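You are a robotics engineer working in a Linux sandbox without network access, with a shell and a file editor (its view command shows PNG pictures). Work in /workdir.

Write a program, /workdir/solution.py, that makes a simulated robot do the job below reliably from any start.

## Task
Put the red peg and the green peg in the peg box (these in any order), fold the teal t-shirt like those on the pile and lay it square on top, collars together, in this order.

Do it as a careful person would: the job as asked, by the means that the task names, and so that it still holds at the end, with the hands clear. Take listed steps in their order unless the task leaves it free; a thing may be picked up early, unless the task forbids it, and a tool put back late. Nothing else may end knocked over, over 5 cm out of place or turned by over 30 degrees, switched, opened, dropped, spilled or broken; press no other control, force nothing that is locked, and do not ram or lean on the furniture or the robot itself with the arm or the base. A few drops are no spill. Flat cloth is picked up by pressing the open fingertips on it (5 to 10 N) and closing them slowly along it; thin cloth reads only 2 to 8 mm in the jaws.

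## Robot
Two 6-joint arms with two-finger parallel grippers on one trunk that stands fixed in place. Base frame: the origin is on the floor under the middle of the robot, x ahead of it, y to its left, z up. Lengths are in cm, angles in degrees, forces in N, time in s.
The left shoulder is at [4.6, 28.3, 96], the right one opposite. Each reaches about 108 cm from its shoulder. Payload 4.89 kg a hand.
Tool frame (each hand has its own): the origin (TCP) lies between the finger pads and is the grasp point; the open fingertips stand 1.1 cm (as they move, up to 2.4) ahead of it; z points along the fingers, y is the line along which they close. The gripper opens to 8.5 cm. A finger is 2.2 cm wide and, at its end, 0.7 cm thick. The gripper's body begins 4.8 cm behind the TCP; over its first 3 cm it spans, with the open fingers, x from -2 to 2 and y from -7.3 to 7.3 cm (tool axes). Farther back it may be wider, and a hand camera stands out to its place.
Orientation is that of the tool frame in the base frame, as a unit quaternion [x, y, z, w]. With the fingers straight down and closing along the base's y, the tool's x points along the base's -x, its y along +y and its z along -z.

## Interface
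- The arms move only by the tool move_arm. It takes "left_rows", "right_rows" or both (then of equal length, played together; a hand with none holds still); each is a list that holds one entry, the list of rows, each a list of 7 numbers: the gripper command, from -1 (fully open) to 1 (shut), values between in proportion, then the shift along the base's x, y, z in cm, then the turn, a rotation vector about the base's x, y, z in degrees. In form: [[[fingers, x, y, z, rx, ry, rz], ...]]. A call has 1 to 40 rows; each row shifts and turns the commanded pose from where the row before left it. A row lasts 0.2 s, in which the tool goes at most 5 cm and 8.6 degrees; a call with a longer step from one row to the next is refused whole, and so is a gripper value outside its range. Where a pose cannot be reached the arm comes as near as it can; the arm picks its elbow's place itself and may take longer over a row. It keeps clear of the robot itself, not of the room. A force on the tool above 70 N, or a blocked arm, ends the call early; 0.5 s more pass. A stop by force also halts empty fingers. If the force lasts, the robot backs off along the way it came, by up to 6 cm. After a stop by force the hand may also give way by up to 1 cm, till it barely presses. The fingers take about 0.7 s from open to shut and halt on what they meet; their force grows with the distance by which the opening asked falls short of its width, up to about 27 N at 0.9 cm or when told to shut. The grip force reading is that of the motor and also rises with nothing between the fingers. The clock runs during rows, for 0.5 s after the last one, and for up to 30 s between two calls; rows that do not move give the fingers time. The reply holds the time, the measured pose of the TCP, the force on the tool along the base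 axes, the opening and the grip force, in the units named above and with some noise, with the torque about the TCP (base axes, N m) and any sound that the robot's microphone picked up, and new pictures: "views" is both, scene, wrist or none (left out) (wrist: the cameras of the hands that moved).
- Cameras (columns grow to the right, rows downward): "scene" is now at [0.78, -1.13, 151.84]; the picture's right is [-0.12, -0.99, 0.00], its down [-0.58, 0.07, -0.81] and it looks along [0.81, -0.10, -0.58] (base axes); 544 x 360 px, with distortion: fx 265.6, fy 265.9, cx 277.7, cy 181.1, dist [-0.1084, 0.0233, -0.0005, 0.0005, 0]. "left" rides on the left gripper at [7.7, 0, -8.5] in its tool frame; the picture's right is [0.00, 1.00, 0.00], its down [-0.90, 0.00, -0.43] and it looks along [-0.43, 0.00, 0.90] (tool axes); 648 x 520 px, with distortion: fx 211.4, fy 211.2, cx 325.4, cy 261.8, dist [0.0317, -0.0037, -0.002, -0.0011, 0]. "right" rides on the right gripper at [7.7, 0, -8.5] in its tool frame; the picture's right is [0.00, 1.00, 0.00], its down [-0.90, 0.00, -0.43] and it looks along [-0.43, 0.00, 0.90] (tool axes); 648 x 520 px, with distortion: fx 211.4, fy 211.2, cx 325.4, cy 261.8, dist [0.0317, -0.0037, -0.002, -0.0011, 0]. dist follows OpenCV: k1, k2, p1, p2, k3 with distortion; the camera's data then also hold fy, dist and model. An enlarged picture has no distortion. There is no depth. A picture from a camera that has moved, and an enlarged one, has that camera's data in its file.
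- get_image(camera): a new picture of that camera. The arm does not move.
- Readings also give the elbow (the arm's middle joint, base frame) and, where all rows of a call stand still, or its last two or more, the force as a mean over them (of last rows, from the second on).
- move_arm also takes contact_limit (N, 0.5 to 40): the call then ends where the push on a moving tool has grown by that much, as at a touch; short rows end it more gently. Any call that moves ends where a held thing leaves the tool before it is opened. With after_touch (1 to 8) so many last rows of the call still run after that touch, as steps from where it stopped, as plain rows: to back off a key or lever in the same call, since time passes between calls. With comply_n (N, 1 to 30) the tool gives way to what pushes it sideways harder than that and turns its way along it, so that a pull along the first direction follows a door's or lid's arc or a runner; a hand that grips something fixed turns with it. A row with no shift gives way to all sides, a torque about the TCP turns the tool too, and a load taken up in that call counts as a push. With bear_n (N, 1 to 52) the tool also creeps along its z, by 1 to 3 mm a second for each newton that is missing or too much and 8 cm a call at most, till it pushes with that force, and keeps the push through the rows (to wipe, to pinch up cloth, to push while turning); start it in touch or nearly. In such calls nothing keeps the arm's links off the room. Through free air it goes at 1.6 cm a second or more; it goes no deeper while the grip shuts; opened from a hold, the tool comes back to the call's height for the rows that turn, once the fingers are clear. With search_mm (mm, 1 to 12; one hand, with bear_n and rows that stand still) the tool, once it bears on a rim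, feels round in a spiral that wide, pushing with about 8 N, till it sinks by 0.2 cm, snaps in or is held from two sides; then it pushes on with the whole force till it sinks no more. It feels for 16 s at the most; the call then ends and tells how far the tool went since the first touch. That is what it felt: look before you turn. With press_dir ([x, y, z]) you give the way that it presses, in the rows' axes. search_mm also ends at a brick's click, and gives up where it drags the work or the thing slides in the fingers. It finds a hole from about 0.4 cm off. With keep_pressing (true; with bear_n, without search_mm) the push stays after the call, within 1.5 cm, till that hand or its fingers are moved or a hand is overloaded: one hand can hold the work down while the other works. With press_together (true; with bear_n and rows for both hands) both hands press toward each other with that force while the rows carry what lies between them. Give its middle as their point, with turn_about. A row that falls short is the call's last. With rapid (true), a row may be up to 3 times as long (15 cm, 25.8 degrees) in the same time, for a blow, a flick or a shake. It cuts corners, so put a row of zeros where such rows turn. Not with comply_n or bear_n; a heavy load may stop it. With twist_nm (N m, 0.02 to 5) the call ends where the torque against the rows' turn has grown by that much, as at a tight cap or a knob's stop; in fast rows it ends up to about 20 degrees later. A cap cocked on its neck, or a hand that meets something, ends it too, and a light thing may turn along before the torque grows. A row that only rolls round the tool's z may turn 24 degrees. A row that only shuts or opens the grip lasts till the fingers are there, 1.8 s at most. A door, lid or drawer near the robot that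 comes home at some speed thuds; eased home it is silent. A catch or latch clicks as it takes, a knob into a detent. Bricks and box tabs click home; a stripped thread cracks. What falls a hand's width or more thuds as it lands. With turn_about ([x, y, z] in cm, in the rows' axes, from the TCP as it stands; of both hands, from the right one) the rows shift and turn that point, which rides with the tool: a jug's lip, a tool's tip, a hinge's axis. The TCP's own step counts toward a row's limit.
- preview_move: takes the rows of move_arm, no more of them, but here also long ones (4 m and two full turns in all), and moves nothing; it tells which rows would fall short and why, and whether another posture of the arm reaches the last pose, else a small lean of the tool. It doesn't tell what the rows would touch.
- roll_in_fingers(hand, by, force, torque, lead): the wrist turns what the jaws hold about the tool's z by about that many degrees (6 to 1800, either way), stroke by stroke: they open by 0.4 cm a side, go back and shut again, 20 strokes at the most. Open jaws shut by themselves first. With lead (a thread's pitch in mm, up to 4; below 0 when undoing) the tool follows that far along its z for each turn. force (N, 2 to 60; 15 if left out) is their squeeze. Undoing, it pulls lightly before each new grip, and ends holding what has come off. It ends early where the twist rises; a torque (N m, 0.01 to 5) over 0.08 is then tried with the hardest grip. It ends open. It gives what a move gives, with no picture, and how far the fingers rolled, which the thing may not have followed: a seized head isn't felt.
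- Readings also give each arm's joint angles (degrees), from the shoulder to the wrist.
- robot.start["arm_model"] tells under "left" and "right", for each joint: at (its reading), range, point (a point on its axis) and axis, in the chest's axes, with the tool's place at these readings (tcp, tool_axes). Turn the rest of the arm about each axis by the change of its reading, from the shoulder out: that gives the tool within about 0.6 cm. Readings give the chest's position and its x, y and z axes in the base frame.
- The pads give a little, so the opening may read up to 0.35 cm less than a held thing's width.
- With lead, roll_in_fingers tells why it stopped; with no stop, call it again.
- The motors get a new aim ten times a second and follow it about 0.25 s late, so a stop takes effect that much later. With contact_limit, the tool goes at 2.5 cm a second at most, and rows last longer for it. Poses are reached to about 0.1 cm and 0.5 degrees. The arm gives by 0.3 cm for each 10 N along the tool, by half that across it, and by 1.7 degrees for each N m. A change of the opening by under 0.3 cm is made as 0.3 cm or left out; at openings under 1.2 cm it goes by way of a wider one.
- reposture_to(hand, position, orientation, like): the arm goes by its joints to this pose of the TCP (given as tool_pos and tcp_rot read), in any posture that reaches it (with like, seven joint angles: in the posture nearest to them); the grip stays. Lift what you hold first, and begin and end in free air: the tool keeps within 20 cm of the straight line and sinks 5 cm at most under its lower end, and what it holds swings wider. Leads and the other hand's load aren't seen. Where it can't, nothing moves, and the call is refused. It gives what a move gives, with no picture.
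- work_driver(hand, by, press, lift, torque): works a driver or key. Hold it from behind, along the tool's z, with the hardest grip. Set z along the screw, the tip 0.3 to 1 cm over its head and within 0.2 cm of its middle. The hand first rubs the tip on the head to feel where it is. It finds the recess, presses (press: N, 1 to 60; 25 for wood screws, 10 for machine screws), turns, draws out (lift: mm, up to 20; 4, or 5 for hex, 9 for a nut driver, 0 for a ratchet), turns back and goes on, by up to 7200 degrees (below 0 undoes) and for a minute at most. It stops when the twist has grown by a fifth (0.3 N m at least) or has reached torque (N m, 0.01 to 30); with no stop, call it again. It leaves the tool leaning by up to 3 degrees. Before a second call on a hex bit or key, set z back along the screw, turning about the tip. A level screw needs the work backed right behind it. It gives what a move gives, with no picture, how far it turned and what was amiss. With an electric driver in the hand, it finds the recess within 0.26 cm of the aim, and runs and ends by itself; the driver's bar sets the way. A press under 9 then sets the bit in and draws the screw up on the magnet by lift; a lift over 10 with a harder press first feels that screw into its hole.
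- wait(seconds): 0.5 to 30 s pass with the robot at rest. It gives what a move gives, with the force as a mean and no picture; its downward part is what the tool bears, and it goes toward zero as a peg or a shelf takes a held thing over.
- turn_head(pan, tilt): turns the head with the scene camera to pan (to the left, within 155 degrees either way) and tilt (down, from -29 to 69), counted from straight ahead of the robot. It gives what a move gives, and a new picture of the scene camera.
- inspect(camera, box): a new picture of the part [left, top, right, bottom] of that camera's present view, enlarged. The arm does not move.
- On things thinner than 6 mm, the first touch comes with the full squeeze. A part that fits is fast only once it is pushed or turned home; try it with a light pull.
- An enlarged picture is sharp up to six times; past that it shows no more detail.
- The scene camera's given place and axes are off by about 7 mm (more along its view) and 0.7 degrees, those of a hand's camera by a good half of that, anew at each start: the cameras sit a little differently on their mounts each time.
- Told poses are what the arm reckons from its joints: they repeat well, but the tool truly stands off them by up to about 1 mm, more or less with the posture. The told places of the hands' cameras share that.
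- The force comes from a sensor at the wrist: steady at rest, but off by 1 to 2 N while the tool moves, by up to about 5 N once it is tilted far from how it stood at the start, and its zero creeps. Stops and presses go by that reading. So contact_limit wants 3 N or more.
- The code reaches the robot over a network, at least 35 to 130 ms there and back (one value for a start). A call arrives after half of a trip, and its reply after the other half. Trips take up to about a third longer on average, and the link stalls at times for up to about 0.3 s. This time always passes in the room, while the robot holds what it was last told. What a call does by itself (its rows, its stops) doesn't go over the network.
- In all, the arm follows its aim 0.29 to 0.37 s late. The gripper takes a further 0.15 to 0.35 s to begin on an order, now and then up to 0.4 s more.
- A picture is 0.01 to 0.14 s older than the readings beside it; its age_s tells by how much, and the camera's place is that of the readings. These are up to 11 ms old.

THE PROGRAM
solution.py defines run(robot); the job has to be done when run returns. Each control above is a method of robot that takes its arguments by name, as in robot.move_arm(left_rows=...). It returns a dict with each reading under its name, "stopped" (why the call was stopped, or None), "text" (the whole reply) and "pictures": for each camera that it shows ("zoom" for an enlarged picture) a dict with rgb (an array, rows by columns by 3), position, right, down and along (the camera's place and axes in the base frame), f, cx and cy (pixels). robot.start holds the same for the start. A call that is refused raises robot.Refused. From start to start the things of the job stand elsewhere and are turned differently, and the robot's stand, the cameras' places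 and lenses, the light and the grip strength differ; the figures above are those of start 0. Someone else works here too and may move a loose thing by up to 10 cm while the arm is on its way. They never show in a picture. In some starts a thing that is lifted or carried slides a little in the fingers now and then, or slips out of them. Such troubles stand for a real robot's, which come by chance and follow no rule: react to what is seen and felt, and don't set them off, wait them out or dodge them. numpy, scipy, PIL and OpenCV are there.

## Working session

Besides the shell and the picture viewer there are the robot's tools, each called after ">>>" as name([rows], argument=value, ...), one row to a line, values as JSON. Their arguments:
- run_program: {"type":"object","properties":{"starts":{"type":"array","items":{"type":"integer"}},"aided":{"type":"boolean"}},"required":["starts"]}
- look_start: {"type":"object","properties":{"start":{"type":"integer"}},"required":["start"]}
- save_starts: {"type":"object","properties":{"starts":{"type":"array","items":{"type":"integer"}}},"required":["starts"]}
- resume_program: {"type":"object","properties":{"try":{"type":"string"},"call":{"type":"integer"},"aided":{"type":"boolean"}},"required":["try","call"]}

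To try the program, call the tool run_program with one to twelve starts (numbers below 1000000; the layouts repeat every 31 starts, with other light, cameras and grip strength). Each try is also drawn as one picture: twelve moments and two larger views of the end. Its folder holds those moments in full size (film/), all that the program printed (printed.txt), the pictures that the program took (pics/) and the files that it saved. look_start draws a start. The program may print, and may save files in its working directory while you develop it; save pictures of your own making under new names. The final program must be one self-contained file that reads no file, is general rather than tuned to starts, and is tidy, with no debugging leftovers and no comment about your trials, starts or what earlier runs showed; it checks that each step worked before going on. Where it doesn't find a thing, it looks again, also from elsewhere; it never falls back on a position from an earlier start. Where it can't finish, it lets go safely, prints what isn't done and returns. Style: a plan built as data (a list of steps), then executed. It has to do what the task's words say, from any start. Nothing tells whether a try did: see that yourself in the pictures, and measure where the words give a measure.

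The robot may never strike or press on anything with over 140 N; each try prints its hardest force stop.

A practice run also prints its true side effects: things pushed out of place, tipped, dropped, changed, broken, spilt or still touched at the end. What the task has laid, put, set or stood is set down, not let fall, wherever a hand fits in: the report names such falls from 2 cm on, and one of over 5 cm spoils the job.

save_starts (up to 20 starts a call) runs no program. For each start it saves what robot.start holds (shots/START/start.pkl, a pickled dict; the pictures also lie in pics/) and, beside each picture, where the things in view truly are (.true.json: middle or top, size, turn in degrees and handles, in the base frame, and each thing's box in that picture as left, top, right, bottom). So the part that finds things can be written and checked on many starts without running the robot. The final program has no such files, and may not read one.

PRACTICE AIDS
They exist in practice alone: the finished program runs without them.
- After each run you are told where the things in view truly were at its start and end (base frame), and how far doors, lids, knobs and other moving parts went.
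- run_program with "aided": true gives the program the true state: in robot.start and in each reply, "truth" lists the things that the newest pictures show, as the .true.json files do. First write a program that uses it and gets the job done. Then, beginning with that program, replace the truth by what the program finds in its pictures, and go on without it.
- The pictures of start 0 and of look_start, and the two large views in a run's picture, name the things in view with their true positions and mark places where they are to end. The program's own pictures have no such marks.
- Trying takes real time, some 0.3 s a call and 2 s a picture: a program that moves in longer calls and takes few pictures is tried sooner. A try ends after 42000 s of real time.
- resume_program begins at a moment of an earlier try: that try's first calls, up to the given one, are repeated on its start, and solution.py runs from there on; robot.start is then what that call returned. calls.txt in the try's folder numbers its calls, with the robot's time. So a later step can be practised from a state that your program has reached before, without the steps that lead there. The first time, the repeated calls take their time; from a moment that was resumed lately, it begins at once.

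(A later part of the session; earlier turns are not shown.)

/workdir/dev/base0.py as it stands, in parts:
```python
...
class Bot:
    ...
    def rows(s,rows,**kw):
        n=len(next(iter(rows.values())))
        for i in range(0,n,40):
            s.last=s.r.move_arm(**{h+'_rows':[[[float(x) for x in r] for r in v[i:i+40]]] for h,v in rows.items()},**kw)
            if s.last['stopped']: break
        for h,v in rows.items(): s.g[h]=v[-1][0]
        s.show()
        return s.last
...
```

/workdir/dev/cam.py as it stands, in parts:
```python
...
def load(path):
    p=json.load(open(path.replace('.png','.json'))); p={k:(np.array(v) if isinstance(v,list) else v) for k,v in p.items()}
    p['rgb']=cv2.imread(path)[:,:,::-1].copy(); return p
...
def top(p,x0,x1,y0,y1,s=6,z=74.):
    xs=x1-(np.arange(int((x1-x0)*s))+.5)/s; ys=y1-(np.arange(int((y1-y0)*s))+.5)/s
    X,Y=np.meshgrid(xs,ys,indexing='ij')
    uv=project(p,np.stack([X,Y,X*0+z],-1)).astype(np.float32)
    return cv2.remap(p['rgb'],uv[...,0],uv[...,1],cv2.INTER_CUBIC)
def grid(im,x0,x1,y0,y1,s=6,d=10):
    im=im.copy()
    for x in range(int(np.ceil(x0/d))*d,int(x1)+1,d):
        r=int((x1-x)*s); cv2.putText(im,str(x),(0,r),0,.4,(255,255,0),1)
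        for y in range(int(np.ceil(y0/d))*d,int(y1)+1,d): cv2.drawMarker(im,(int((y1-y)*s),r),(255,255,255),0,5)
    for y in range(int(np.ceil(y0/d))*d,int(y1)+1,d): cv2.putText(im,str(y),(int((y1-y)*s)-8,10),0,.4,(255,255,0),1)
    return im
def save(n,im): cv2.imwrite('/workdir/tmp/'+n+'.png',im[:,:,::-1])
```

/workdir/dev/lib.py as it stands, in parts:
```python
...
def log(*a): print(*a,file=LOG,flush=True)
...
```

>>> run_program(starts=[4,35,66,97,128,159], aided=true)

```text
start 4: the program ran to its end; ended at 191 s after 89 calls; force stops 2, the hardest at 81 N; side effects: eid tee on the floor; eid pile was pushed out of place; picture: runs/009_start4/film.png
truly, at the start (base frame, cm): red peg middle [73.6, 16.5, 74.8], turned 45.0 degrees; eid pegs top [85.4, 28.5, 74.4], turned -108.0 degrees; green peg middle [71.9, -25.4, 74.8], turned -42.0 degrees; teal t-shirt middle [81.5, -3.8, 76.6], its own corners (two of the hem, then the upper outer ends) [[76.0, -6.1, 74.6], [78.5, -1.5, 74.2], [82.4, -7.2, 74.1], [81.3, 10.8, 74.7]], the middle of its top edge [85.4, 0.0, 74.2], 20% lying open; folded t-shirt middle [78.7, -43.7, 79.2], turned -87.0 degrees; folded t-shirt middle [80.0, -43.5, 77.1], turned -86.0 degrees; folded t-shirt middle [79.3, -43.2, 75.0], turned -89.0 degrees; peg box middle [85.4, 28.5, 75.7], turned -108.0 degrees
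truly, at the end (base frame, cm): red peg middle [86.1, 30.3, 75.2], turned -18.0 degrees; eid pegs top [85.4, 28.5, 74.4], turned -108.0 degrees; green peg middle [84.9, 26.4, 75.2], turned -17.0 degrees; teal t-shirt middle [56.1, 1.7, 2.6], its own corners (two of the hem, then the upper outer ends) [[57.5, 13.7, 0.2], [64.0, 1.7, 3.9], [67.3, -3.2, 0.2], [49.8, -0.5, 0.1]], the middle of its top edge [61.6, 8.2, 0.2], 20% lying open
variant 0

start 35: the program ran to its end; ended at 204 s after 88 calls; force stops 0; side effects: none; picture: runs/009_start35/film.png
truly, at the start (base frame, cm): red peg middle [73.6, 16.5, 74.8], turned 45.0 degrees; eid pegs top [85.4, 28.5, 74.4], turned -108.0 degrees; green peg middle [71.9, -25.4, 74.8], turned -42.0 degrees; teal t-shirt middle [81.5, -3.8, 76.6], its own corners (two of the hem, then the upper outer ends) [[76.0, -6.1, 74.6], [78.5, -1.5, 74.2], [82.4, -7.2, 74.1], [81.3, 10.8, 74.7]], the middle of its top edge [85.4, 0.0, 74.2], 20% lying open; folded t-shirt middle [78.7, -43.7, 79.2], turned -87.0 degrees; folded t-shirt middle [80.0, -43.5, 77.1], turned -86.0 degrees; folded t-shirt middle [79.3, -43.2, 75.0], turned -89.0 degrees
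truly, at the end (base frame, cm): red peg middle [85.9, 30.6, 75.2], turned -19.0 degrees; eid pegs top [85.4, 28.5, 74.4], turned -108.0 degrees; green peg middle [84.8, 26.6, 75.2], turned -17.0 degrees; teal t-shirt middle [70.4, -2.5, 74.5], its own corners (two of the hem, then the upper outer ends) [[65.8, 2.3, 74.2], [86.1, 22.3, 75.8], [57.3, 7.6, 66.6], [67.2, -16.1, 76.1]], the middle of its top edge [59.9, -18.7, 74.2], 49% lying open
variant 1

start 66: the program ran to its end; ended at 201 s after 89 calls; force stops 0; side effects: none; picture: runs/009_start66/film.png
truly, at the start (base frame, cm): red peg middle [73.6, 16.5, 74.8], turned 45.0 degrees; eid pegs top [85.4, 28.5, 74.4], turned -108.0 degrees; green peg middle [71.9, -25.4, 74.8], turned -42.0 degrees; teal t-shirt middle [81.5, -3.8, 76.6], its own corners (two of the hem, then the upper outer ends) [[76.0, -6.1, 74.6], [78.5, -1.5, 74.2], [82.4, -7.2, 74.1], [81.3, 10.8, 74.7]], the middle of its top edge [85.4, 0.0, 74.2], 20% lying open; folded t-shirt middle [78.7, -43.7, 79.2], turned -87.0 degrees; folded t-shirt middle [80.0, -43.5, 77.1], turned -86.0 degrees; folded t-shirt middle [79.3, -43.2, 75.0], turned -89.0 degrees; peg box middle [85.4, 28.5, 75.7], turned -108.0 degrees
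truly, at the end (base frame, cm): red peg middle [85.9, 30.4, 75.2], turned -17.0 degrees; eid pegs top [85.5, 28.5, 74.4], turned -108.0 degrees; green peg middle [84.8, 26.6, 75.2], turned -17.0 degrees; teal t-shirt middle [70.4, -2.5, 74.7], its own corners (two of the hem, then the upper outer ends) [[63.3, 0.0, 75.6], [84.9, 22.4, 77.1], [56.8, 8.4, 68.2], [66.7, -17.9, 77.4]], the middle of its top edge [60.7, -18.2, 74.2], 47% lying open
variant 2

start 97: the program ran to its end; ended at 206 s after 88 calls; force stops 0; side effects: none; picture: runs/009_start97/film.png
truly, at the start (base frame, cm): red peg middle [73.6, 16.5, 74.8], turned 45.0 degrees; eid pegs top [85.4, 28.5, 74.4], turned -108.0 degrees; green peg middle [71.9, -25.4, 74.8], turned -42.0 degrees; teal t-shirt middle [81.5, -3.8, 76.6], its own corners (two of the hem, then the upper outer ends) [[76.0, -6.1, 74.6], [78.5, -1.5, 74.2], [82.4, -7.2, 74.1], [81.3, 10.8, 74.7]], the middle of its top edge [85.4, 0.0, 74.2], 20% lying open; folded t-shirt middle [78.7, -43.7, 79.2], turned -87.0 degrees; folded t-shirt middle [80.0, -43.5, 77.1], turned -86.0 degrees; folded t-shirt middle [79.3, -43.2, 75.0], turned -89.0 degrees
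truly, at the end (base frame, cm): red peg middle [78.5, 18.6, 74.8], turned 36.0 degrees; eid pegs top [85.5, 28.5, 74.4], turned -108.0 degrees; green peg middle [84.9, 26.6, 75.2], turned -18.0 degrees; teal t-shirt middle [71.2, -2.2, 74.7], its own corners (two of the hem, then the upper outer ends) [[66.5, 2.5, 74.2], [88.2, 20.9, 74.2], [57.1, 8.0, 68.2], [67.4, -12.7, 76.0]], the middle of its top edge [60.5, -18.5, 74.2], 49% lying open
variant 3

start 128: the program ran to its end; ended at 199 s after 93 calls; force stops 0; side effects: eid tee on the floor; picture: runs/009_start128/film.png
truly, at the start (base frame, cm): red peg middle [73.6, 16.5, 74.8], turned 45.0 degrees; eid pegs top [85.4, 28.5, 74.4], turned -108.0 degrees; green peg middle [71.9, -25.4, 74.8], turned -42.0 degrees; teal t-shirt middle [81.5, -3.8, 76.6], its own corners (two of the hem, then the upper outer ends) [[76.0, -6.1, 74.6], [78.5, -1.5, 74.2], [82.4, -7.2, 74.1], [81.3, 10.8, 74.7]], the middle of its top edge [85.4, 0.0, 74.2], 20% lying open; folded t-shirt middle [78.7, -43.7, 79.2], turned -87.0 degrees; folded t-shirt middle [80.0, -43.5, 77.1], turned -86.0 degrees; folded t-shirt middle [79.3, -43.2, 75.0], turned -89.0 degrees; peg box middle [85.4, 28.5, 75.7], turned -108.0 degrees
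truly, at the end (base frame, cm): red peg middle [86.0, 30.5, 75.2], turned -18.0 degrees; eid pegs top [85.5, 28.5, 74.4], turned -108.0 degrees; green peg middle [84.8, 26.6, 75.2], turned -18.0 degrees; teal t-shirt middle [59.1, -4.0, 2.3], its own corners (two of the hem, then the upper outer ends) [[58.1, 12.0, 0.2], [60.9, -11.1, 0.1], [64.3, -25.1, 0.9], [58.5, 15.0, 1.3]], the middle of its top edge [61.6, -7.2, 0.2], 24% lying open
variant 4

start 159: the program ran to its end; ended at 215 s after 92 calls; force stops 0; side effects: none; picture: runs/009_start159/film.png
truly, at the start (base frame, cm): red peg middle [73.6, 16.5, 74.8], turned 45.0 degrees; eid pegs top [85.4, 28.5, 74.4], turned -108.0 degrees; green peg middle [71.9, -25.4, 74.8], turned -42.0 degrees; teal t-shirt middle [81.5, -3.8, 76.6], its own corners (two of the hem, then the upper outer ends) [[76.0, -6.1, 74.6], [78.5, -1.4, 74.2], [82.4, -7.2, 74.1], [81.3, 10.8, 74.7]], the middle of its top edge [85.4, 0.0, 74.2], 20% lying open; peg box middle [85.4, 28.5, 75.7], turned -108.0 degrees
truly, at the end (base frame, cm): red peg middle [86.1, 30.4, 75.2], turned -18.0 degrees; eid pegs top [85.4, 28.5, 74.4], turned -108.0 degrees; green peg middle [84.9, 26.5, 75.2], turned -18.0 degrees; teal t-shirt middle [88.4, -43.8, 80.1], its own corners (two of the hem, then the upper outer ends) [[74.1, -46.3, 81.1], [74.3, -44.6, 81.3], [96.0, -52.1, 74.1], [92.3, -32.2, 74.1]], the middle of its top edge [92.0, -42.8, 76.3], 28% lying open
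variant 5
```

```bash
cd /workdir; cat > dev/lg.py <<'E'
import sys,re
for d in sys.argv[1:]:
    print('==',d)
    for l in open(f'/workdir/runs/{d}/log.txt'):
        l=l.rstrip().replace(', ',',').replace('stopped in row','ST')
        if re.match(r'\d+ (park|look| n=|above)',l): continue
        print(l[:170])
E
python3 dev/lg.py 009_start35; python3 dev/lg.py 009_start159 | cut -c1-150
```

```text
== 009_start35
{'F': 1,'s': 13.5,'order': 'ch','bite': 0}
2 empty n=7 t=3.4 real=14 | r [54.9,-50.0,107.5] F[-0.1,0.1,0.4] o0.00 g21
3 peg n=33 t=10.8 real=50 | l [86.0,30.4,88.6] F[0.0,0.1,-0.1] o3.19 g0
4 peg n=38 t=19.1 real=95 | l [84.7,26.7,88.7] F[-0.4,0.1,-0.4] o3.19 g0
   heaps [[76.0,-6.1,74.6],[78.5,-1.5,74.2],[82.4,-7.2,74.1],[81.3,10.8,74.7]] [85.4,0.0,74.2] 82.1
   heap [[76.0,-6.1,74.6],[78.5,-1.5,74.2],[82.4,-7.2,74.1],[81.3,10.8,74.7]] [85.4,0.0,74.2] 82.1
11 pinch n=8 t=36.5 real=511 | r [81.3,9.7,76.8] F[1.1,-1.5,5.6] o0.25 g14
12 lift n=17 t=40.7 real=652 | l [50.6,-0.8,97.4] F[-2.4,-0.4,1.1] o8.51 g0 | r [69.7,-8.2,143.0] F[1.2,-0.9,-1.7] o0.25 g14
   h0 [[72.9,-8.0,101.2],[69.1,-9.3,84.8],[74.0,-2.6,89.0],[70.9,-7.8,140.9]] [65.3,-1.7,114.1] 141.7
   h1 [[73.4,-8.4,101.2],[68.7,-11.7,84.7],[74.5,-4.4,88.9],[70.9,-7.8,140.9]] [66.4,-1.8,113.9] 141.7
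15 pre n=3 t=42.4 real=698 | l [60.1,1.7,95.4] F[-2.0,-0.3,0.8] o8.51 g0
   h2 [[73.8,-8.9,101.2],[68.5,-11.0,84.7],[75.8,-4.7,88.9],[70.9,-7.8,140.9]] [67.0,-1.2,113.9] 141.7
   h3 [[73.7,-8.9,101.2],[68.3,-10.9,84.7],[75.6,-4.7,88.9],[70.9,-7.8,140.9]] [67.0,-1.2,113.9] 141.7
18 grab n=9 t=52.0 real=961 | l [68.5,-11.1,87.2] F[-1.9,-0.3,1.0] o0.25 g26
19 spread n=15 t=55.8 real=1082 | l [56.9,20.0,112.5] F[-0.6,-0.1,-0.5] o0.25 g26 | r [57.0,-31.0,112.5] F[0.8,0.2,0.2] o0.25 g14
   diag [[59.4,1.1,90.1],[56.3,22.1,110.2],[59.5,7.0,75.7],[56.9,-31.3,110.1]] [60.5,-19.5,84.8] 114.3
21 lay n=21 t=61.0 real=1234 | l [88.9,18.5,92.7] F[-0.9,0.0,-0.6] o4.05 g0 | r [88.9,-27.5,88.8] F[0.4,-0.2,-0.2] o4.05 g0
   dlaids [[65.7,2.7,74.2],[87.4,21.9,75.8],[56.4,8.7,67.9],[86.4,-27.9,74.6]] [60.5,-17.8,74.2] 77.1
   dlaid [[65.7,2.7,74.2],[87.4,21.9,75.8],[56.4,8.7,67.9],[86.4,-27.9,74.6]] [60.5,-17.8,74.2] 77.1
fit [71.5,-26.1,74.0] 69 0.56 [11.7,-6.4]
truthfit 27.794896965443343
28 shoulders n=8 t=75.0 real=1395 | l [56.8,-4.5,76.5] F[-0.3,-0.2,-0.4] o0.00 g21 | r [69.3,-28.4,76.5] F[0.8,-0.2,1.1] o0.00 g20
29 hang n=16 t=79.0 real=1432 | l [64.9,8.3,121.5] F[-0.5,-0.2,0.1] o0.00 g21 | r [64.9,-19.3,121.5] F[0.4,0.0,0.9] o0.00 g19
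   hang [[65.7,2.7,74.2],[86.0,22.3,75.8],[57.1,7.9,66.6],[86.3,-28.0,74.6]] [60.3,-18.2,74.2] 77.0
31 lay n=21 t=84.1 real=1452 | l [95.0,8.3,77.4] F[-0.4,-0.3,-0.1] o0.00 g21 | r [95.3,-19.3,77.4] F[0.9,-0.1,1.0] o0.00 g19
   held [[65.7,2.7,74.2],[86.0,22.3,75.8],[57.1,7.9,66.6],[86.3,-28.0,74.6]] [60.3,-18.2,74.2] 77.0
33 free n=7 t=86.5 real=1461 | l [96.4,8.3,85.1] F[-0.2,-1.0,0.6] o4.01 g0 | r [96.7,-19.4,85.2] F[0.8,-0.6,0.1] o4.01 g0
   flats [[65.7,2.7,74.2],[86.0,22.3,75.8],[57.1,7.9,66.6],[86.3,-28.0,74.6]] [60.3,-18.2,74.2] 77.0
   flat [[65.7,2.7,74.2],[86.0,22.3,75.8],[57.1,7.9,66.6],[86.3,-28.0,74.6]] [60.3,-18.2,74.2] 77.0
len 34.41355110999154
sleeve left 14.6 30.9
40 side n=8 t=101.5 real=1511 | l [48.5,-5.7,76.6] F[-1.0,0.1,-0.1] o0.00 g21
41 over n=11 t=104.5 real=1546 | l [58.9,-10.9,86.5] F[-0.6,0.2,-0.2] o3.48 g0
sleeve right 27.6 12.1
44 cuff n=8 t=112.5 real=1671 | r [85.3,-22.0,76.7] F[-1.1,0.6,6.8] o0.36 g26
45 over n=18 t=117.8 real=1808 | r [61.2,-9.7,86.4] F[0.9,-0.3,0.6] o3.55 g0
   side_cs [[65.8,2.3,74.2],[86.1,22.3,75.9],[57.3,7.6,66.6],[66.8,-16.3,76.2]] [59.9,-18.7,74.2] 78.1
   side_c [[65.8,2.3,74.2],[86.1,22.3,75.9],[57.3,7.6,66.6],[66.8,-16.3,76.2]] [59.9,-18.7,74.2] 78.1
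53 hem n=8 t=133.0 real=1855 | l [60.2,17.5,76.6] F[0.0,0.0,-0.1] o0.00 g20
54 over n=11 t=136.1 real=1878 | l [71.3,11.9,86.5] F[-0.6,-0.2,0.0] o3.48 g0
57 hem n=8 t=144.7 real=1903 | r [89.0,2.5,76.7] F[0.2,-1.1,0.9] o0.00 g19
58 over n=11 t=147.7 real=1944 | r [78.2,8.5,86.6] F[1.3,-1.0,0.9] o3.48 g0
   side_hs [[65.8,2.3,74.2],[86.1,22.3,75.9],[57.3,7.6,66.6],[66.8,-16.3,76.2]] [59.9,-18.7,74.2] 77.9
   side_h [[65.8,2.3,74.2],[86.1,22.3,75.9],[57.3,7.6,66.6],[66.8,-16.3,76.2]] [59.9,-18.7,74.2] 77.9
   TIGHT above left [67.1,17.0,86.0] -1.4 [37.4,79.8,103.7,-179.2]
   OFF {'left': np.float64(9.453555560597396),'right': np.float64(10.556354053006833)} ['left hand out of reach,approached as far as the arm can: row 10 (row 10: joint 6 
   TIGHT half left [67.4,16.5,83.3] -1.2 [39.8,80.1,106.4,178.6]
66 half n=9 t=161.0 real=1984 | l [66.8,17.1,86.3] F[-0.2,0.6,-0.3] o3.69 g0 | r [80.1,4.3,82.9] F[0.7,-0.8,0.2] o3.72 g0
   OFF {'left': np.float64(10.120993694409176),'right': np.float64(7.585605106891221)} ['left hand out of reach,approached as far as the arm can: row 1 (row 1: joint 6 at
   TIGHT carry left [66.8,17.1,82.3] -0.0 [39.5,82.3,108.5,-175.1]
67 carry n=22 t=166.2 real=2018 | l [60.1,3.2,92.8] F[-0.6,0.2,-0.4] o0.00 g21 | r [60.0,-14.3,92.9] F[0.4,-0.2,0.6] o0.00 g19
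   mid [[65.8,2.3,74.2],[86.1,22.3,75.8],[57.3,7.6,66.6],[66.8,-16.3,76.2]] [59.9,-18.7,74.2] 77.9
69 down n=15 t=170.2 real=2067 | l [79.7,3.2,86.1] F[-0.3,0.0,0.5] o4.01 g0 | r [79.7,-14.2,86.1] F[1.4,-0.4,0.0] o4.01 g0
   packets [[65.8,2.3,74.2],[86.1,22.3,75.8],[57.3,7.6,66.6],[67.2,-16.1,76.1]] [59.9,-18.7,74.2] 78.1
   packet [[65.8,2.3,74.2],[86.1,22.3,75.8],[57.3,7.6,66.6],[67.2,-16.1,76.1]] [59.9,-18.7,74.2] 78.1
edge [-4.1,-17.6,15.4,25.9]
76 toppinch n=9 t=181.7 real=2125 | r [57.1,-6.7,77.0] F[1.0,0.6,0.4] o0.00 g21
77 up n=10 t=184.4 real=2137 | r [69.0,-6.7,105.5] F[0.8,-0.5,0.1] o0.00 g21
   carry [[65.8,2.3,74.2],[86.1,22.3,75.8],[57.3,7.6,66.6],[67.2,-16.1,76.1]] [59.9,-18.7,74.2] 78.1
79 flip n=18 t=189.0 real=2151 | r [69.8,-6.6,105.6] F[0.3,0.3,0.9] o0.00 g21
80 pile n=13 t=192.4 real=2160 | r [90.5,-43.1,105.7] F[0.2,-0.1,-0.3] o0.00 g21
   hover [[65.8,2.3,74.2],[86.1,22.3,75.8],[57.3,7.6,66.6],[67.2,-16.1,76.1]] [59.9,-18.7,74.2] 78.1
82 place n=16 t=196.5 real=2171 | r [69.1,-44.3,83.6] F[0.5,-0.5,-0.4] o0.00 g21
   placed [[65.8,2.3,74.2],[86.1,22.3,75.8],[57.3,7.6,66.6],[67.2,-16.1,76.1]] [59.9,-18.7,74.2] 78.1
84 leave n=10 t=200.0 real=2187 | r [60.2,-44.7,97.4] F[0.8,0.0,-1.4] o3.48 g0
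   final [[65.8,2.3,74.2],[86.1,22.3,75.8],[57.3,7.6,66.6],[67.2,-16.1,76.1]] [59.9,-18.7,74.2] 78.1
   finals [[65.8,2.3,74.2],[86.1,22.3,75.8],[57.3,7.6,66.6],[67.2,-16.1,76.1]] [59.9,-18.7,74.2] 78.1
== 009_start159
{'F': 0,'s': 17,'order': 'ch','bite': 0,'half': 'hem1'}
2 empty n=8 t=3.5 real=16 | r [55.0,-49.9,107.4] F[-0.1,0.7,-0.2] o0.00 g27
3 peg n=32 t=10.8 real=52 | l [86.0,30.4,88.6] F[0.1,0.4,0.1] o3.19 g0
4 peg n=38 t=19.2 real=98 | l [84.7,26.6,88.7] F[0.7,-0.3,0.5] o3.19 g0
   heaps [[76.0,-6.1,74.6],[78.5,-1.4,74.2],[82.4,-7.2,74.1],[81.3,10.8,74.7]] [85.4,0.0,74.2] 82.1
   heap [[76.0,-6.1,74.6],[78.5,-1.4,74.2],[82.4,-7.2,74.1],[81.3,10.8,74.7]] [85.4,0.0,74.2] 82.1
11 pinch n=8 t=31.7 real=331 | l [81.2,9.8,76.7] F[0.0,-1.4,4.2] o0.24 g26
12 lift n=16 t=35.7 real=475 | l [69.6,-2.6,142.9] F[0.5,1.4,-3.2] o0.24 g26 | r [50.7,-10.1,97.2] F[1.2,-0.7,1.4] o8.52 g0
   h0 [[66.6,-4.0,101.3],[73.4,3.6,84.7],[67.5,-7.1,88.9],[70.9,-3.5,141.2]] [78.6,-5.3,114.3] 141.7
   h1 [[65.8,-4.9,101.5],[73.3,2.2,84.6],[66.8,-8.5,89.0],[70.9,-3.5,141.2]] [78.2,-6.5,114.2] 141.7
15 pre n=3 t=37.4 real=521 | r [60.1,-12.6,95.2] F[0.4,-0.1,0.6] o8.52 g0
   h2 [[67.4,-5.1,101.2],[72.2,-1.2,84.6],[70.7,-10.2,89.1],[70.9,-3.5,141.2]] [79.2,-2.6,114.5] 141.7
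   h3 [[67.7,-5.5,101.2],[72.3,-1.3,84.6],[71.2,-10.3,89.1],[70.9,-3.5,141.2]] [79.3,-2.5,114.6] 141.7
18 grab n=10 t=51.6 real=902 | r [72.6,-1.1,86.9] F[1.1,0.0,0.5] o0.31 g36
19 spread n=14 t=56.1 real=1057 | l [64.9,20.0,114.5] F[0.3,-0.3,0.0] o0.24 g26 | r [65.1,-31.1,114.3] F[-0.2,0.6,0.0] o0.29 g36
20 ready n=7 t=59.3 real=1152 | l [80.9,20.0,108.5] F[-0.2,-0.1,-1.4] o0.24 g27 | r [81.0,-31.0,108.4] F[0.2,0.0,-0.6] o0.29 g36
   ready30 [[81.8,-10.8,82.2],[81.9,-32.4,106.6],[82.6,-27.0,97.5],[81.9,19.9,106.4]] [83.0,-1.0,89.3] 109.0
22 fling n=11 t=62.4 real=1257 | l [90.9,20.0,81.4] F[-0.3,0.6,-0.9] o0.24 g27 | r [91.0,-31.0,81.2] F[0.3,0.1,-0.1] o0.29 g36
   flung30 [[95.5,-10.6,74.7],[91.9,-32.4,79.4],[88.5,-25.9,74.1],[91.9,19.9,79.2]] [91.6,-0.5,74.2] 81.7
24 back n=14 t=66.1 real=1389 | l [57.5,20.1,84.2] F[0.1,-0.3,-0.8] o4.03 g0 | r [57.6,-31.0,84.1] F[0.3,-0.2,-0.4] o4.01 g0
   dlaids [[83.4,-7.0,74.9],[60.8,-31.4,74.2],[74.7,-25.3,74.6],[57.5,22.1,75.1]] [76.9,2.5,74.2] 77.4
   dlaid [[83.4,-7.0,74.9],[60.8,-31.4,74.2],[74.7,-25.3,74.6],[57.5,22.1,75.1]] [76.9,2.5,74.2] 77.4
fit [77.6,2.2,74.0] 203 0.44 [-1.1,-1.1]
31 shoulders n=8 t=78.7 real=1573 | l [64.6,15.1,76.8] F[-1.2,0.0,5.7] o0.19 g36 | r [78.0,-16.1,76.7] F[-0.5,-0.3,4.5] o0.19 g28
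32 hang n=16 t=82.7 real=1690 | l [64.8,11.8,121.5] F[-0.2,0.2,-0.5] o0.19 g36 | r [65.0,-22.8,121.4] F[0.1,-0.1,-1.4] o0.19 g28
   hang [[65.7,11.3,78.1],[64.4,-21.7,76.9],[62.4,-28.2,112.6],[60.7,16.7,112.7]] [67.8,-4.9,113.6] 120.1
34 ready n=8 t=85.2 real=1753 | l [84.1,11.7,114.9] F[-0.4,0.2,-1.6] o0.19 g35 | r [84.2,-22.7,114.8] F[0.3,-0.1,-0.4] o0.19 g28
   ready36 [[83.3,11.3,74.2],[80.4,-21.1,75.1],[82.3,-27.6,106.1],[80.5,16.0,106.1]] [87.9,-4.8,107.4] 113.6
36 fling n=11 t=88.6 real=1831 | l [95.9,11.7,81.3] F[-0.1,0.6,-1.5] o0.19 g36 | r [96.0,-22.7,81.2] F[0.8,-0.1,0.0] o0.19 g28
   flung36 [[108.5,12.0,74.2],[100.1,-20.2,74.4],[99.8,-25.4,74.1],[94.8,17.4,74.7]] [99.3,-4.8,76.3] 80.5
38 back n=14 t=92.3 real=1918 | l [62.8,11.7,84.2] F[0.5,0.7,-0.8] o4.01 g0 | r [63.0,-22.7,84.1] F[0.6,-0.1,-0.3] o4.01 g0
   flats [[106.4,12.8,74.2],[98.8,-19.9,74.4],[71.1,-30.1,74.9],[72.4,20.2,74.6]] [71.4,-5.0,74.6] 78.2
   flat [[106.4,12.8,74.2],[98.8,-19.9,74.4],[71.1,-30.1,74.9],[72.4,20.2,74.6]] [71.4,-5.0,74.6] 78.2
len 31.233675736294618
sleeve left 25.1 14.4
45 cuff n=8 t=105.2 real=2057 | l [77.4,16.7,76.6] F[0.3,-0.9,3.6] o0.24 g27
46 over n=16 t=109.2 real=2139 | l [78.4,-5.3,86.5] F[0.6,-0.1,0.6] o3.55 g0
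sleeve right 25.1 10.8
49 cuff n=8 t=117.0 real=2235 | r [75.9,-26.1,76.6] F[-0.1,0.2,4.1] o0.29 g36
50 over n=16 t=121.0 real=2326 | r [74.9,-4.3,86.4] F[0.1,0.4,-0.3] o3.48 g0
   side_cs [[104.8,12.8,74.9],[98.2,-19.6,74.5],[73.7,-8.4,77.4],[78.4,0.8,77.6]] [70.8,-5.9,74.7] 79.1
   side_c [[104.8,12.8,74.9],[98.2,-19.6,74.5],[73.7,-8.4,77.4],[78.4,0.8,77.6]] [70.8,-5.9,74.7] 79.1
58 hem n=8 t=135.2 real=2375 | l [93.9,12.2,76.6] F[-0.2,0.5,-0.2] o0.00 g29
59 over n=11 t=138.2 real=2383 | l [94.0,-0.1,86.7] F[-0.4,0.4,-0.9] o3.48 g0
62 hem n=8 t=146.6 real=2473 | r [95.6,-20.0,76.6] F[0.3,0.2,0.9] o0.00 g29
63 over n=11 t=149.6 real=2511 | r [94.7,-7.7,86.5] F[0.3,0.1,-0.3] o3.48 g0
   side_hs [[104.9,12.8,74.9],[98.4,-20.1,74.4],[74.2,-8.8,77.0],[78.4,0.8,77.6]] [70.9,-5.8,74.7] 79.0
   side_h [[104.9,12.8,74.9],[98.4,-20.1,74.4],[74.2,-8.8,77.0],[78.4,0.8,77.6]] [70.9,-5.8,74.7] 79.0
71 half1 n=8 t=177.7 real=2865 | r [99.5,-4.1,76.6] F[0.9,0.7,7.1] o0.19 g8
72 carry n=8 t=180.4 real=2914 | r [82.0,-4.5,92.9] F[0.2,0.4,-0.6] o0.19 g8
   mid [[92.7,-7.4,79.2],[92.8,-5.8,75.5],[74.6,-8.8,77.0],[78.8,0.8,77.5]] [71.3,-5.8,74.7] 91.0
74 down n=15 t=184.4 real=2974 | r [62.4,-5.4,86.2] F[0.1,-0.1,-0.6] o4.01 g0
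   packets [[80.7,-6.9,77.1],[82.8,-4.3,75.3],[72.5,-8.8,76.8],[76.0,0.7,76.7]] [70.4,-5.9,74.6] 79.9
   packet [[80.7,-6.9,77.1],[82.8,-4.3,75.3],[72.5,-8.8,76.8],[76.0,0.7,76.7]] [70.4,-5.9,74.6] 79.9
edge [-5.9,-9.9,10.4,16.9]
81 toppinch n=9 t=196.3 real=3048 | r [86.3,-4.6,77.2] F[-0.3,-0.2,0.3] o0.43 g15
82 up n=10 t=199.1 real=3105 | r [74.7,-5.1,105.6] F[0.4,0.6,-1.4] o0.41 g36
   carry [[72.1,-8.3,100.1],[73.2,-5.3,100.8],[80.6,-12.6,74.5],[72.1,6.7,74.2]] [69.4,-5.4,80.8] 105.5
84 pile n=13 t=202.7 real=3182 | r [90.5,-43.0,105.8] F[0.1,0.6,-0.8] o0.36 g36
   hover [[90.5,-45.7,100.1],[92.0,-43.4,101.0],[95.9,-51.2,74.1],[92.2,-32.4,74.1]] [91.8,-42.5,78.4] 106.4
86 place n=16 t=206.8 real=3280 | r [69.1,-44.2,83.6] F[1.6,0.0,0.7] o0.36 g36
   placed [[73.9,-46.2,81.3],[73.7,-44.5,82.1],[96.0,-52.1,74.1],[92.3,-32.2,74.1]] [92.0,-42.8,76.3] 87.7
88 leave n=10 t=210.5 real=3335 | r [60.2,-44.7,97.6] F[0.8,-0.2,0.2] o3.55 g0
   final [[74.1,-46.3,81.1],[74.3,-44.6,81.3],[96.0,-52.1,74.1],[92.3,-32.2,74.1]] [92.0,-42.8,76.3] 86.8
   finals [[74.1,-46.3,81.1],[74.3,-44.6,81.3],[96.0,-52.1,74.1],[92.3,-32.2,74.1]] [92.0,-42.8,76.3] 86.8
```

```bash
cd /workdir/dev; cat > sheet.py <<'E'
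import sys
from cam import *
# usage: sheet.py run starts names [w]
run=sys.argv[1]; starts=sys.argv[2].split(','); names=sys.argv[3].split(','); W=int(sys.argv[4]) if len(sys.argv)>4 else 300; H=int(W*.8); rows=[]
for s in starts:
    r=[]
    for n in names:
        try: im=cv2.resize(pickle.load(open(f'../runs/{run}_start{s}/{n}.pkl','rb'))['rgb'],(W,H),interpolation=cv2.INTER_AREA)
        except Exception: im=np.zeros((H,W,3),np.uint8)
        im=im.copy(); cv2.putText(im,s+' '+n,(2,12),0,.45,(255,255,0),1); r.append(im)
    rows.append(np.hstack(r))
save('a',np.vstack(rows))
E
python3 sheet.py 009 4,35,66,97,128,159 h3,dlaids,hang,flats,side_hs 300
```

```text
(no output)
```

View /workdir/tmp/a.png

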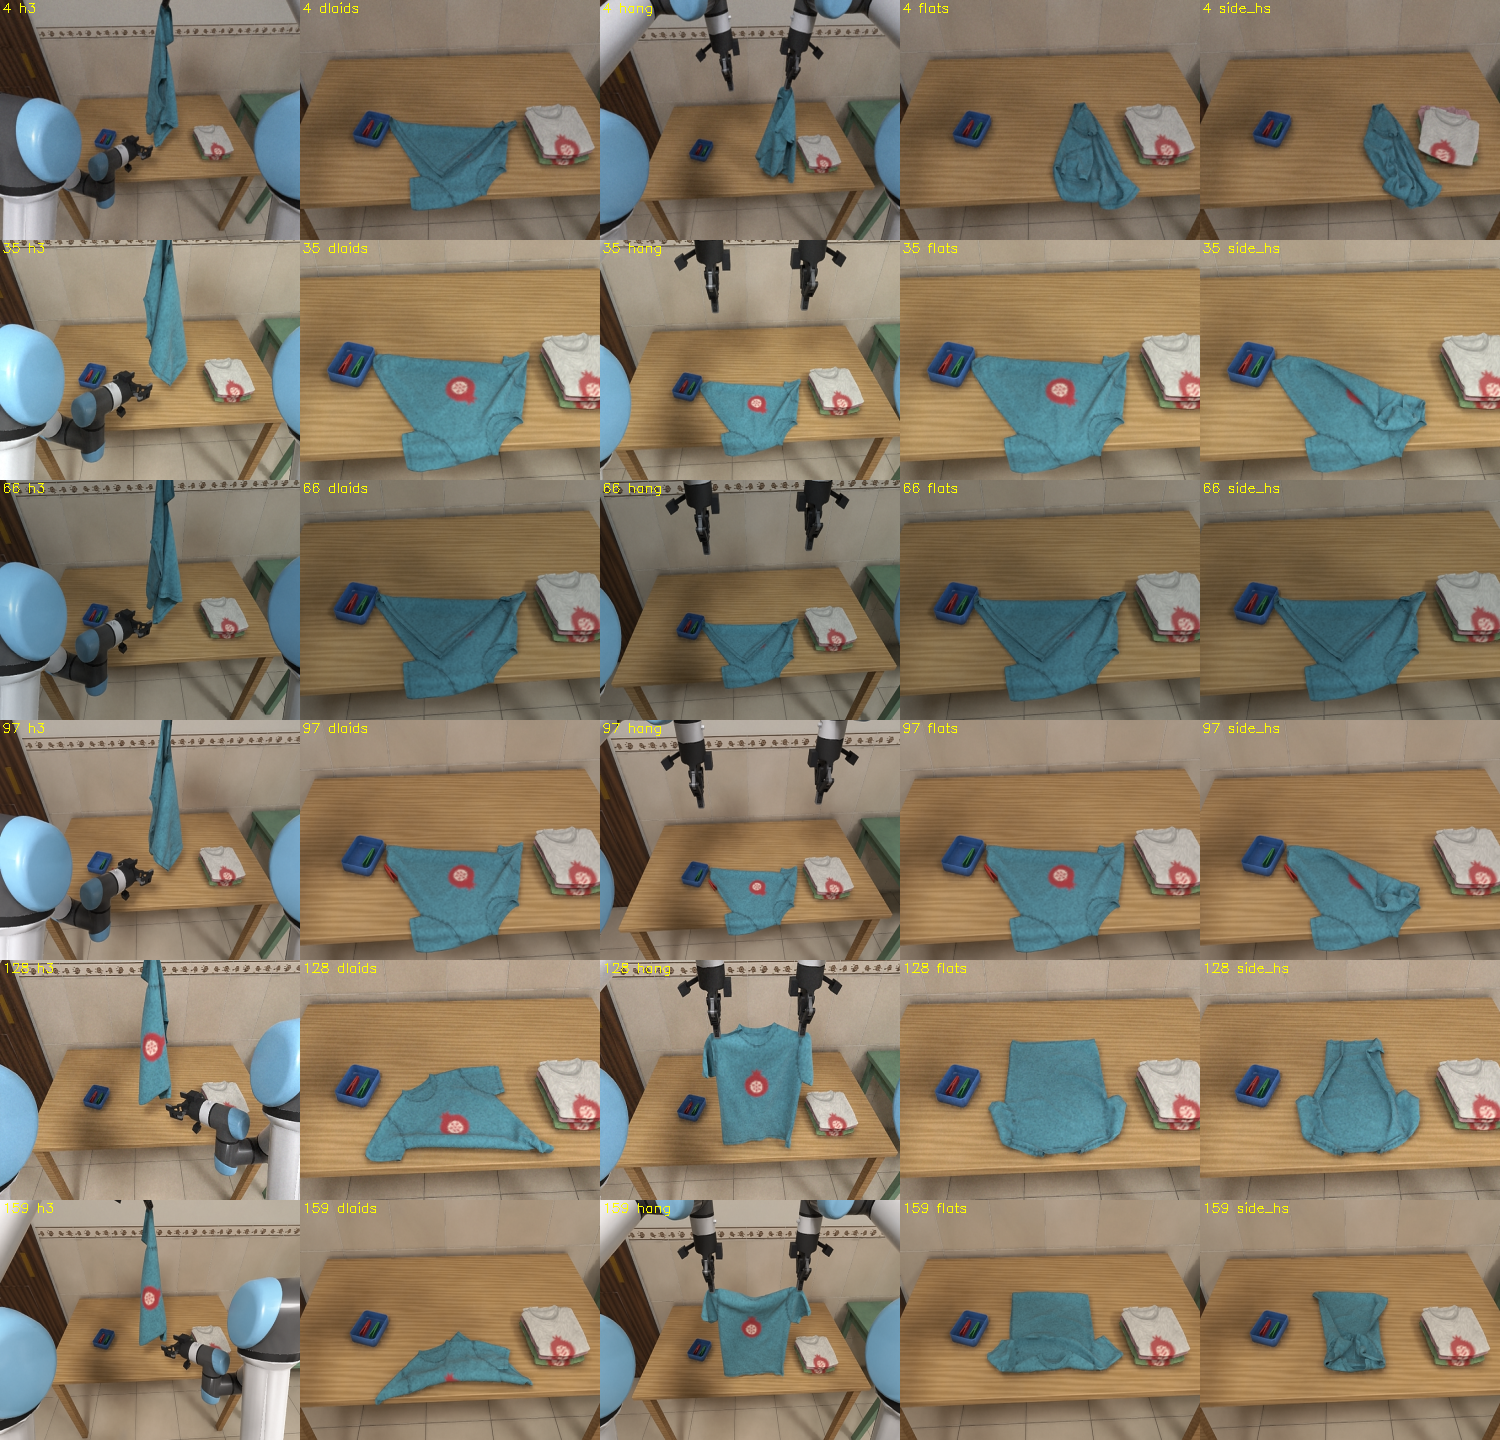

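```bash
cd /workdir; python3 dev/lg.py 009_start128 | cut -c1-150 | tail -52; cd dev; python3 - <<'E'
from cam import *
L=lambda n:pickle.load(open(f'../runs/009_start128/{n}.pkl','rb'))
ims=[cv2.resize(L(n)['rgb'],(500,450),interpolation=cv2.INTER_AREA) for n in ('hang','flung37','mid')]
r=[]
for n in ('flat','side_h','side_c'):
    p=L(n); t=[t for t in p['truth'] if 'teal' in t['name']][0]; x0,x1,y0,y1,s=50,110,-38,28,7.5
    im=grid(top(p,x0,x1,y0,y1,s,74.3),x0,x1,y0,y1,s)
    for q in t['own_corners']+[t['neck']]: cv2.circle(im,(int((y1-q[1])*s),int((x1-q[0])*s)),3,(255,0,0),-1)
    r.append(cv2.resize(im,(500,450)))
r2=[cv2.resize(L(n)['rgb'],(500,450),interpolation=cv2.INTER_AREA) for n in ('flats','side_cs','packets')]
save('a',np.vstack([np.hstack(ims),np.hstack(r),np.hstack(r2)]))
E
```

```text
   ready30 [[82.0,-10.4,82.4],[81.8,-31.6,106.4],[86.6,-20.7,76.2],[82.0,19.9,106.3]] [85.9,6.6,82.3] 108.5
22 fling n=11 t=59.8 real=1121 | l [90.9,20.0,81.2] F[-1.1,-1.0,-1.3] o0.25 g21 | r [91.0,-31.0,81.1] F[-0.3,-0.6,-1.2] o0.37 g24
   flung30 [[101.0,-10.0,74.3],[91.8,-31.7,79.2],[113.7,-18.5,74.9],[92.0,19.9,79.1]] [105.3,8.4,74.2] 81.5
24 back n=14 t=63.3 real=1218 | l [57.6,20.1,84.2] F[-1.2,-0.4,-0.2] o4.03 g0 | r [57.6,-31.0,84.1] F[0.0,0.0,-1.4] o4.09 g0
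   dlaids [[84.0,-9.0,74.2],[60.1,-31.3,74.9],[93.4,-19.5,74.8],[62.5,22.5,75.4]] [86.3,8.1,74.2] 77.2
   dlaid [[84.0,-9.0,74.2],[60.1,-31.3,74.9],[93.4,-19.5,74.8],[62.5,22.5,75.4]] [86.3,8.1,74.2] 77.2
fit [87.6,8.5,74.0] 216 0.2 [-0.3,-0.7]
31 shoulders n=8 t=75.8 real=1403 | l [75.6,16.6,76.6] F[0.3,0.2,3.5] o0.25 g16 | r [91.6,-5.2,76.7] F[-0.7,-0.4,4.2] o0.25 g24
32 hang n=18 t=80.1 real=1512 | l [64.9,8.4,121.4] F[-1.2,-0.6,0.2] o0.25 g16 | r [65.0,-19.2,121.4] F[-0.3,0.8,-0.4] o0.25 g24
   hang [[65.5,10.6,75.4],[61.4,-18.9,75.4],[70.6,-22.5,109.6],[62.2,13.8,109.2]] [67.8,-4.7,120.0] 121.6
34 ready n=8 t=82.4 real=1571 | l [83.9,8.3,117.1] F[-1.1,-2.7,-0.9] o0.25 g16 | r [84.0,-19.2,116.9] F[-0.8,-0.7,-1.4] o0.25 g24
   ready38 [[83.4,10.2,74.2],[79.9,-19.2,74.6],[88.7,-23.7,105.0],[80.5,11.5,104.3]] [87.4,-4.8,116.5] 118.0
36 fling n=12 t=86.7 real=1687 | l [95.8,8.4,81.4] F[0.3,-2.2,-0.1] o0.25 g17 | r [96.0,-19.2,81.2] F[-1.0,-0.4,-1.4] o0.25 g24
   flung38 [[115.5,9.9,74.2],[110.2,-20.7,74.5],[92.9,-22.2,74.1],[91.2,10.4,74.1]] [98.1,-4.8,81.7] 83.3
38 back n=14 t=91.1 real=1770 | l [61.0,8.3,84.1] F[-1.1,-0.6,0.6] o4.03 g0 | r [61.3,-19.2,84.1] F[-0.1,-0.9,-0.9] o4.03 g0
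   flats [[106.6,11.2,74.6],[103.6,-20.2,74.2],[74.3,-22.3,74.1],[74.2,11.1,74.1]] [61.3,-5.2,74.4] 76.6
   flat [[106.6,11.2,74.6],[103.6,-20.2,74.2],[74.3,-22.3,74.1],[74.2,11.1,74.1]] [61.3,-5.2,74.4] 76.6
len 43.80559325017754
45 hem n=8 t=103.0 real=1858 | l [96.7,11.6,76.8] F[-1.1,-0.8,2.7] o0.25 g20
46 over n=11 t=106.1 real=1916 | l [96.4,-0.8,86.7] F[-1.3,-0.1,-0.6] o3.53 g0
49 hem n=8 t=114.0 real=1994 | r [97.6,-20.8,76.7] F[0.0,1.1,4.0] o0.31 g21
50 over n=11 t=117.0 real=2061 | r [97.1,-8.4,86.5] F[-0.8,-0.1,-0.8] o3.53 g0
   side_hs [[106.3,0.4,75.1],[100.2,-15.8,74.5],[75.7,-21.8,74.1],[75.7,9.6,74.1]] [61.5,-5.1,74.5] 77.1
   side_h [[106.3,0.4,75.1],[100.2,-15.8,74.5],[75.7,-21.8,74.1],[75.7,9.6,74.1]] [61.5,-5.1,74.5] 77.1
sleeve left 16.1 12.9
58 side n=8 t=131.4 real=2179 | l [76.3,11.3,76.8] F[-0.6,0.3,7.8] o0.56 g16
59 over n=11 t=134.2 real=2250 | l [76.4,-0.3,86.4] F[-0.5,0.3,0.3] o3.47 g0
sleeve right 17.3 12.4
62 side n=8 t=142.2 real=2368 | r [77.0,-21.2,76.8] F[0.8,-1.2,8.0] o0.56 g18
63 over n=11 t=145.0 real=2442 | r [76.7,-9.5,86.3] F[-0.1,0.1,-0.4] o3.56 g0
   side_cs [[106.1,0.5,75.1],[100.3,-16.1,74.6],[75.2,-11.9,75.8],[75.8,2.2,75.3]] [61.8,-5.7,74.4] 79.1
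   side_c [[106.1,0.5,75.1],[100.3,-16.1,74.6],[75.2,-11.9,75.8],[75.8,2.2,75.3]] [61.8,-5.7,74.4] 79.1
71 half n=8 t=164.2 real=2731 | l [63.6,3.5,76.9] F[-1.8,0.3,4.4] o0.25 g12 | r [64.2,-13.7,76.8] F[0.4,0.0,4.7] o0.31 g23
72 carry n=15 t=167.9 real=2807 | l [52.3,3.3,93.9] F[-0.2,0.6,0.3] o0.25 g12 | r [52.5,-14.2,93.8] F[0.4,1.0,-0.6] o0.31 g24
   mid [[65.9,8.0,47.5],[69.1,-15.1,49.2],[52.1,-18.7,74.3],[50.7,7.2,75.2]] [51.5,-6.4,91.9] 93.5
74 down n=15 t=171.7 real=2886 | l [73.2,3.3,86.2] F[-0.5,-0.1,0.8] o4.03 g0 | r [73.4,-14.1,86.0] F[0.0,-0.1,0.0] o4.00 g0
   packets [[58.1,12.0,0.2],[60.9,-11.1,0.1],[64.3,-25.1,0.9],[58.5,15.0,1.3]] [61.6,-7.2,0.2] 6.8
   packet [[58.1,12.0,0.2],[60.9,-11.1,0.1],[64.3,-25.1,0.9],[58.5,15.0,1.3]] [61.6,-7.2,0.2] 6.8
80 prebite n=8 t=179.6 real=2908 | r [45.3,-5.5,83.4] F[-1.5,-2.2,-2.5] o5.95 g0
   OFF {'right': np.float64(8.278497405231397)} ["right hand out of reach,approached as far as the arm can: row 6 (row 6: the arm would meet the robot
   prebite [[58.1,12.0,0.2],[60.9,-11.1,0.1],[64.3,-25.1,0.9],[58.5,15.0,1.3]] [61.6,-7.2,0.2] 6.8
82 bite n=9 t=181.4 real=2913 | r [45.6,-5.4,83.2] F[-1.6,-1.8,-3.1] o5.95 g0
   OFF {'right': np.float64(10.993521224288937)} ["right hand out of reach,approached as far as the arm can: row 1 (row 1: the arm would meet the robo
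83 up n=10 t=184.1 real=2919 | r [59.0,-5.4,113.3] F[-1.0,-0.7,-1.1] o0.00 g20
   carry [[58.1,12.0,0.2],[60.9,-11.1,0.1],[64.3,-25.1,0.9],[58.5,15.0,1.3]] [61.6,-7.2,0.2] 6.8
85 pile n=15 t=187.8 real=2928 | r [90.6,-43.1,106.0] F[-1.0,-0.8,-1.5] o0.00 g19
   hover [[58.1,12.0,0.2],[60.9,-11.1,0.1],[64.3,-25.1,0.9],[58.5,15.0,1.3]] [61.6,-7.2,0.2] 6.8
87 place n=16 t=191.7 real=2936 | r [68.4,-44.2,83.1] F[-1.1,-1.6,-3.2] o0.00 g20
   placed [[58.1,12.0,0.2],[60.9,-11.1,0.1],[64.3,-25.1,0.9],[58.5,15.0,1.3]] [61.6,-7.2,0.2] 6.8
89 leave n=10 t=195.0 real=2948 | r [59.5,-44.7,96.9] F[-1.1,-2.4,-3.3] o3.47 g0
   final [[58.1,12.0,0.2],[60.9,-11.1,0.1],[64.3,-25.1,0.9],[58.5,15.0,1.3]] [61.6,-7.2,0.2] 6.8
   finals [[58.1,12.0,0.2],[60.9,-11.1,0.1],[64.3,-25.1,0.9],[58.5,15.0,1.3]] [61.6,-7.2,0.2] 6.8Traceback (most recent call last):
  File "<stdin>", line 3, in <module>
  File "<stdin>", line 2, in <lambda>
FileNotFoundError: [Errno 2] No such file or directory: '../runs/009_start128/flung37.pkl'
```

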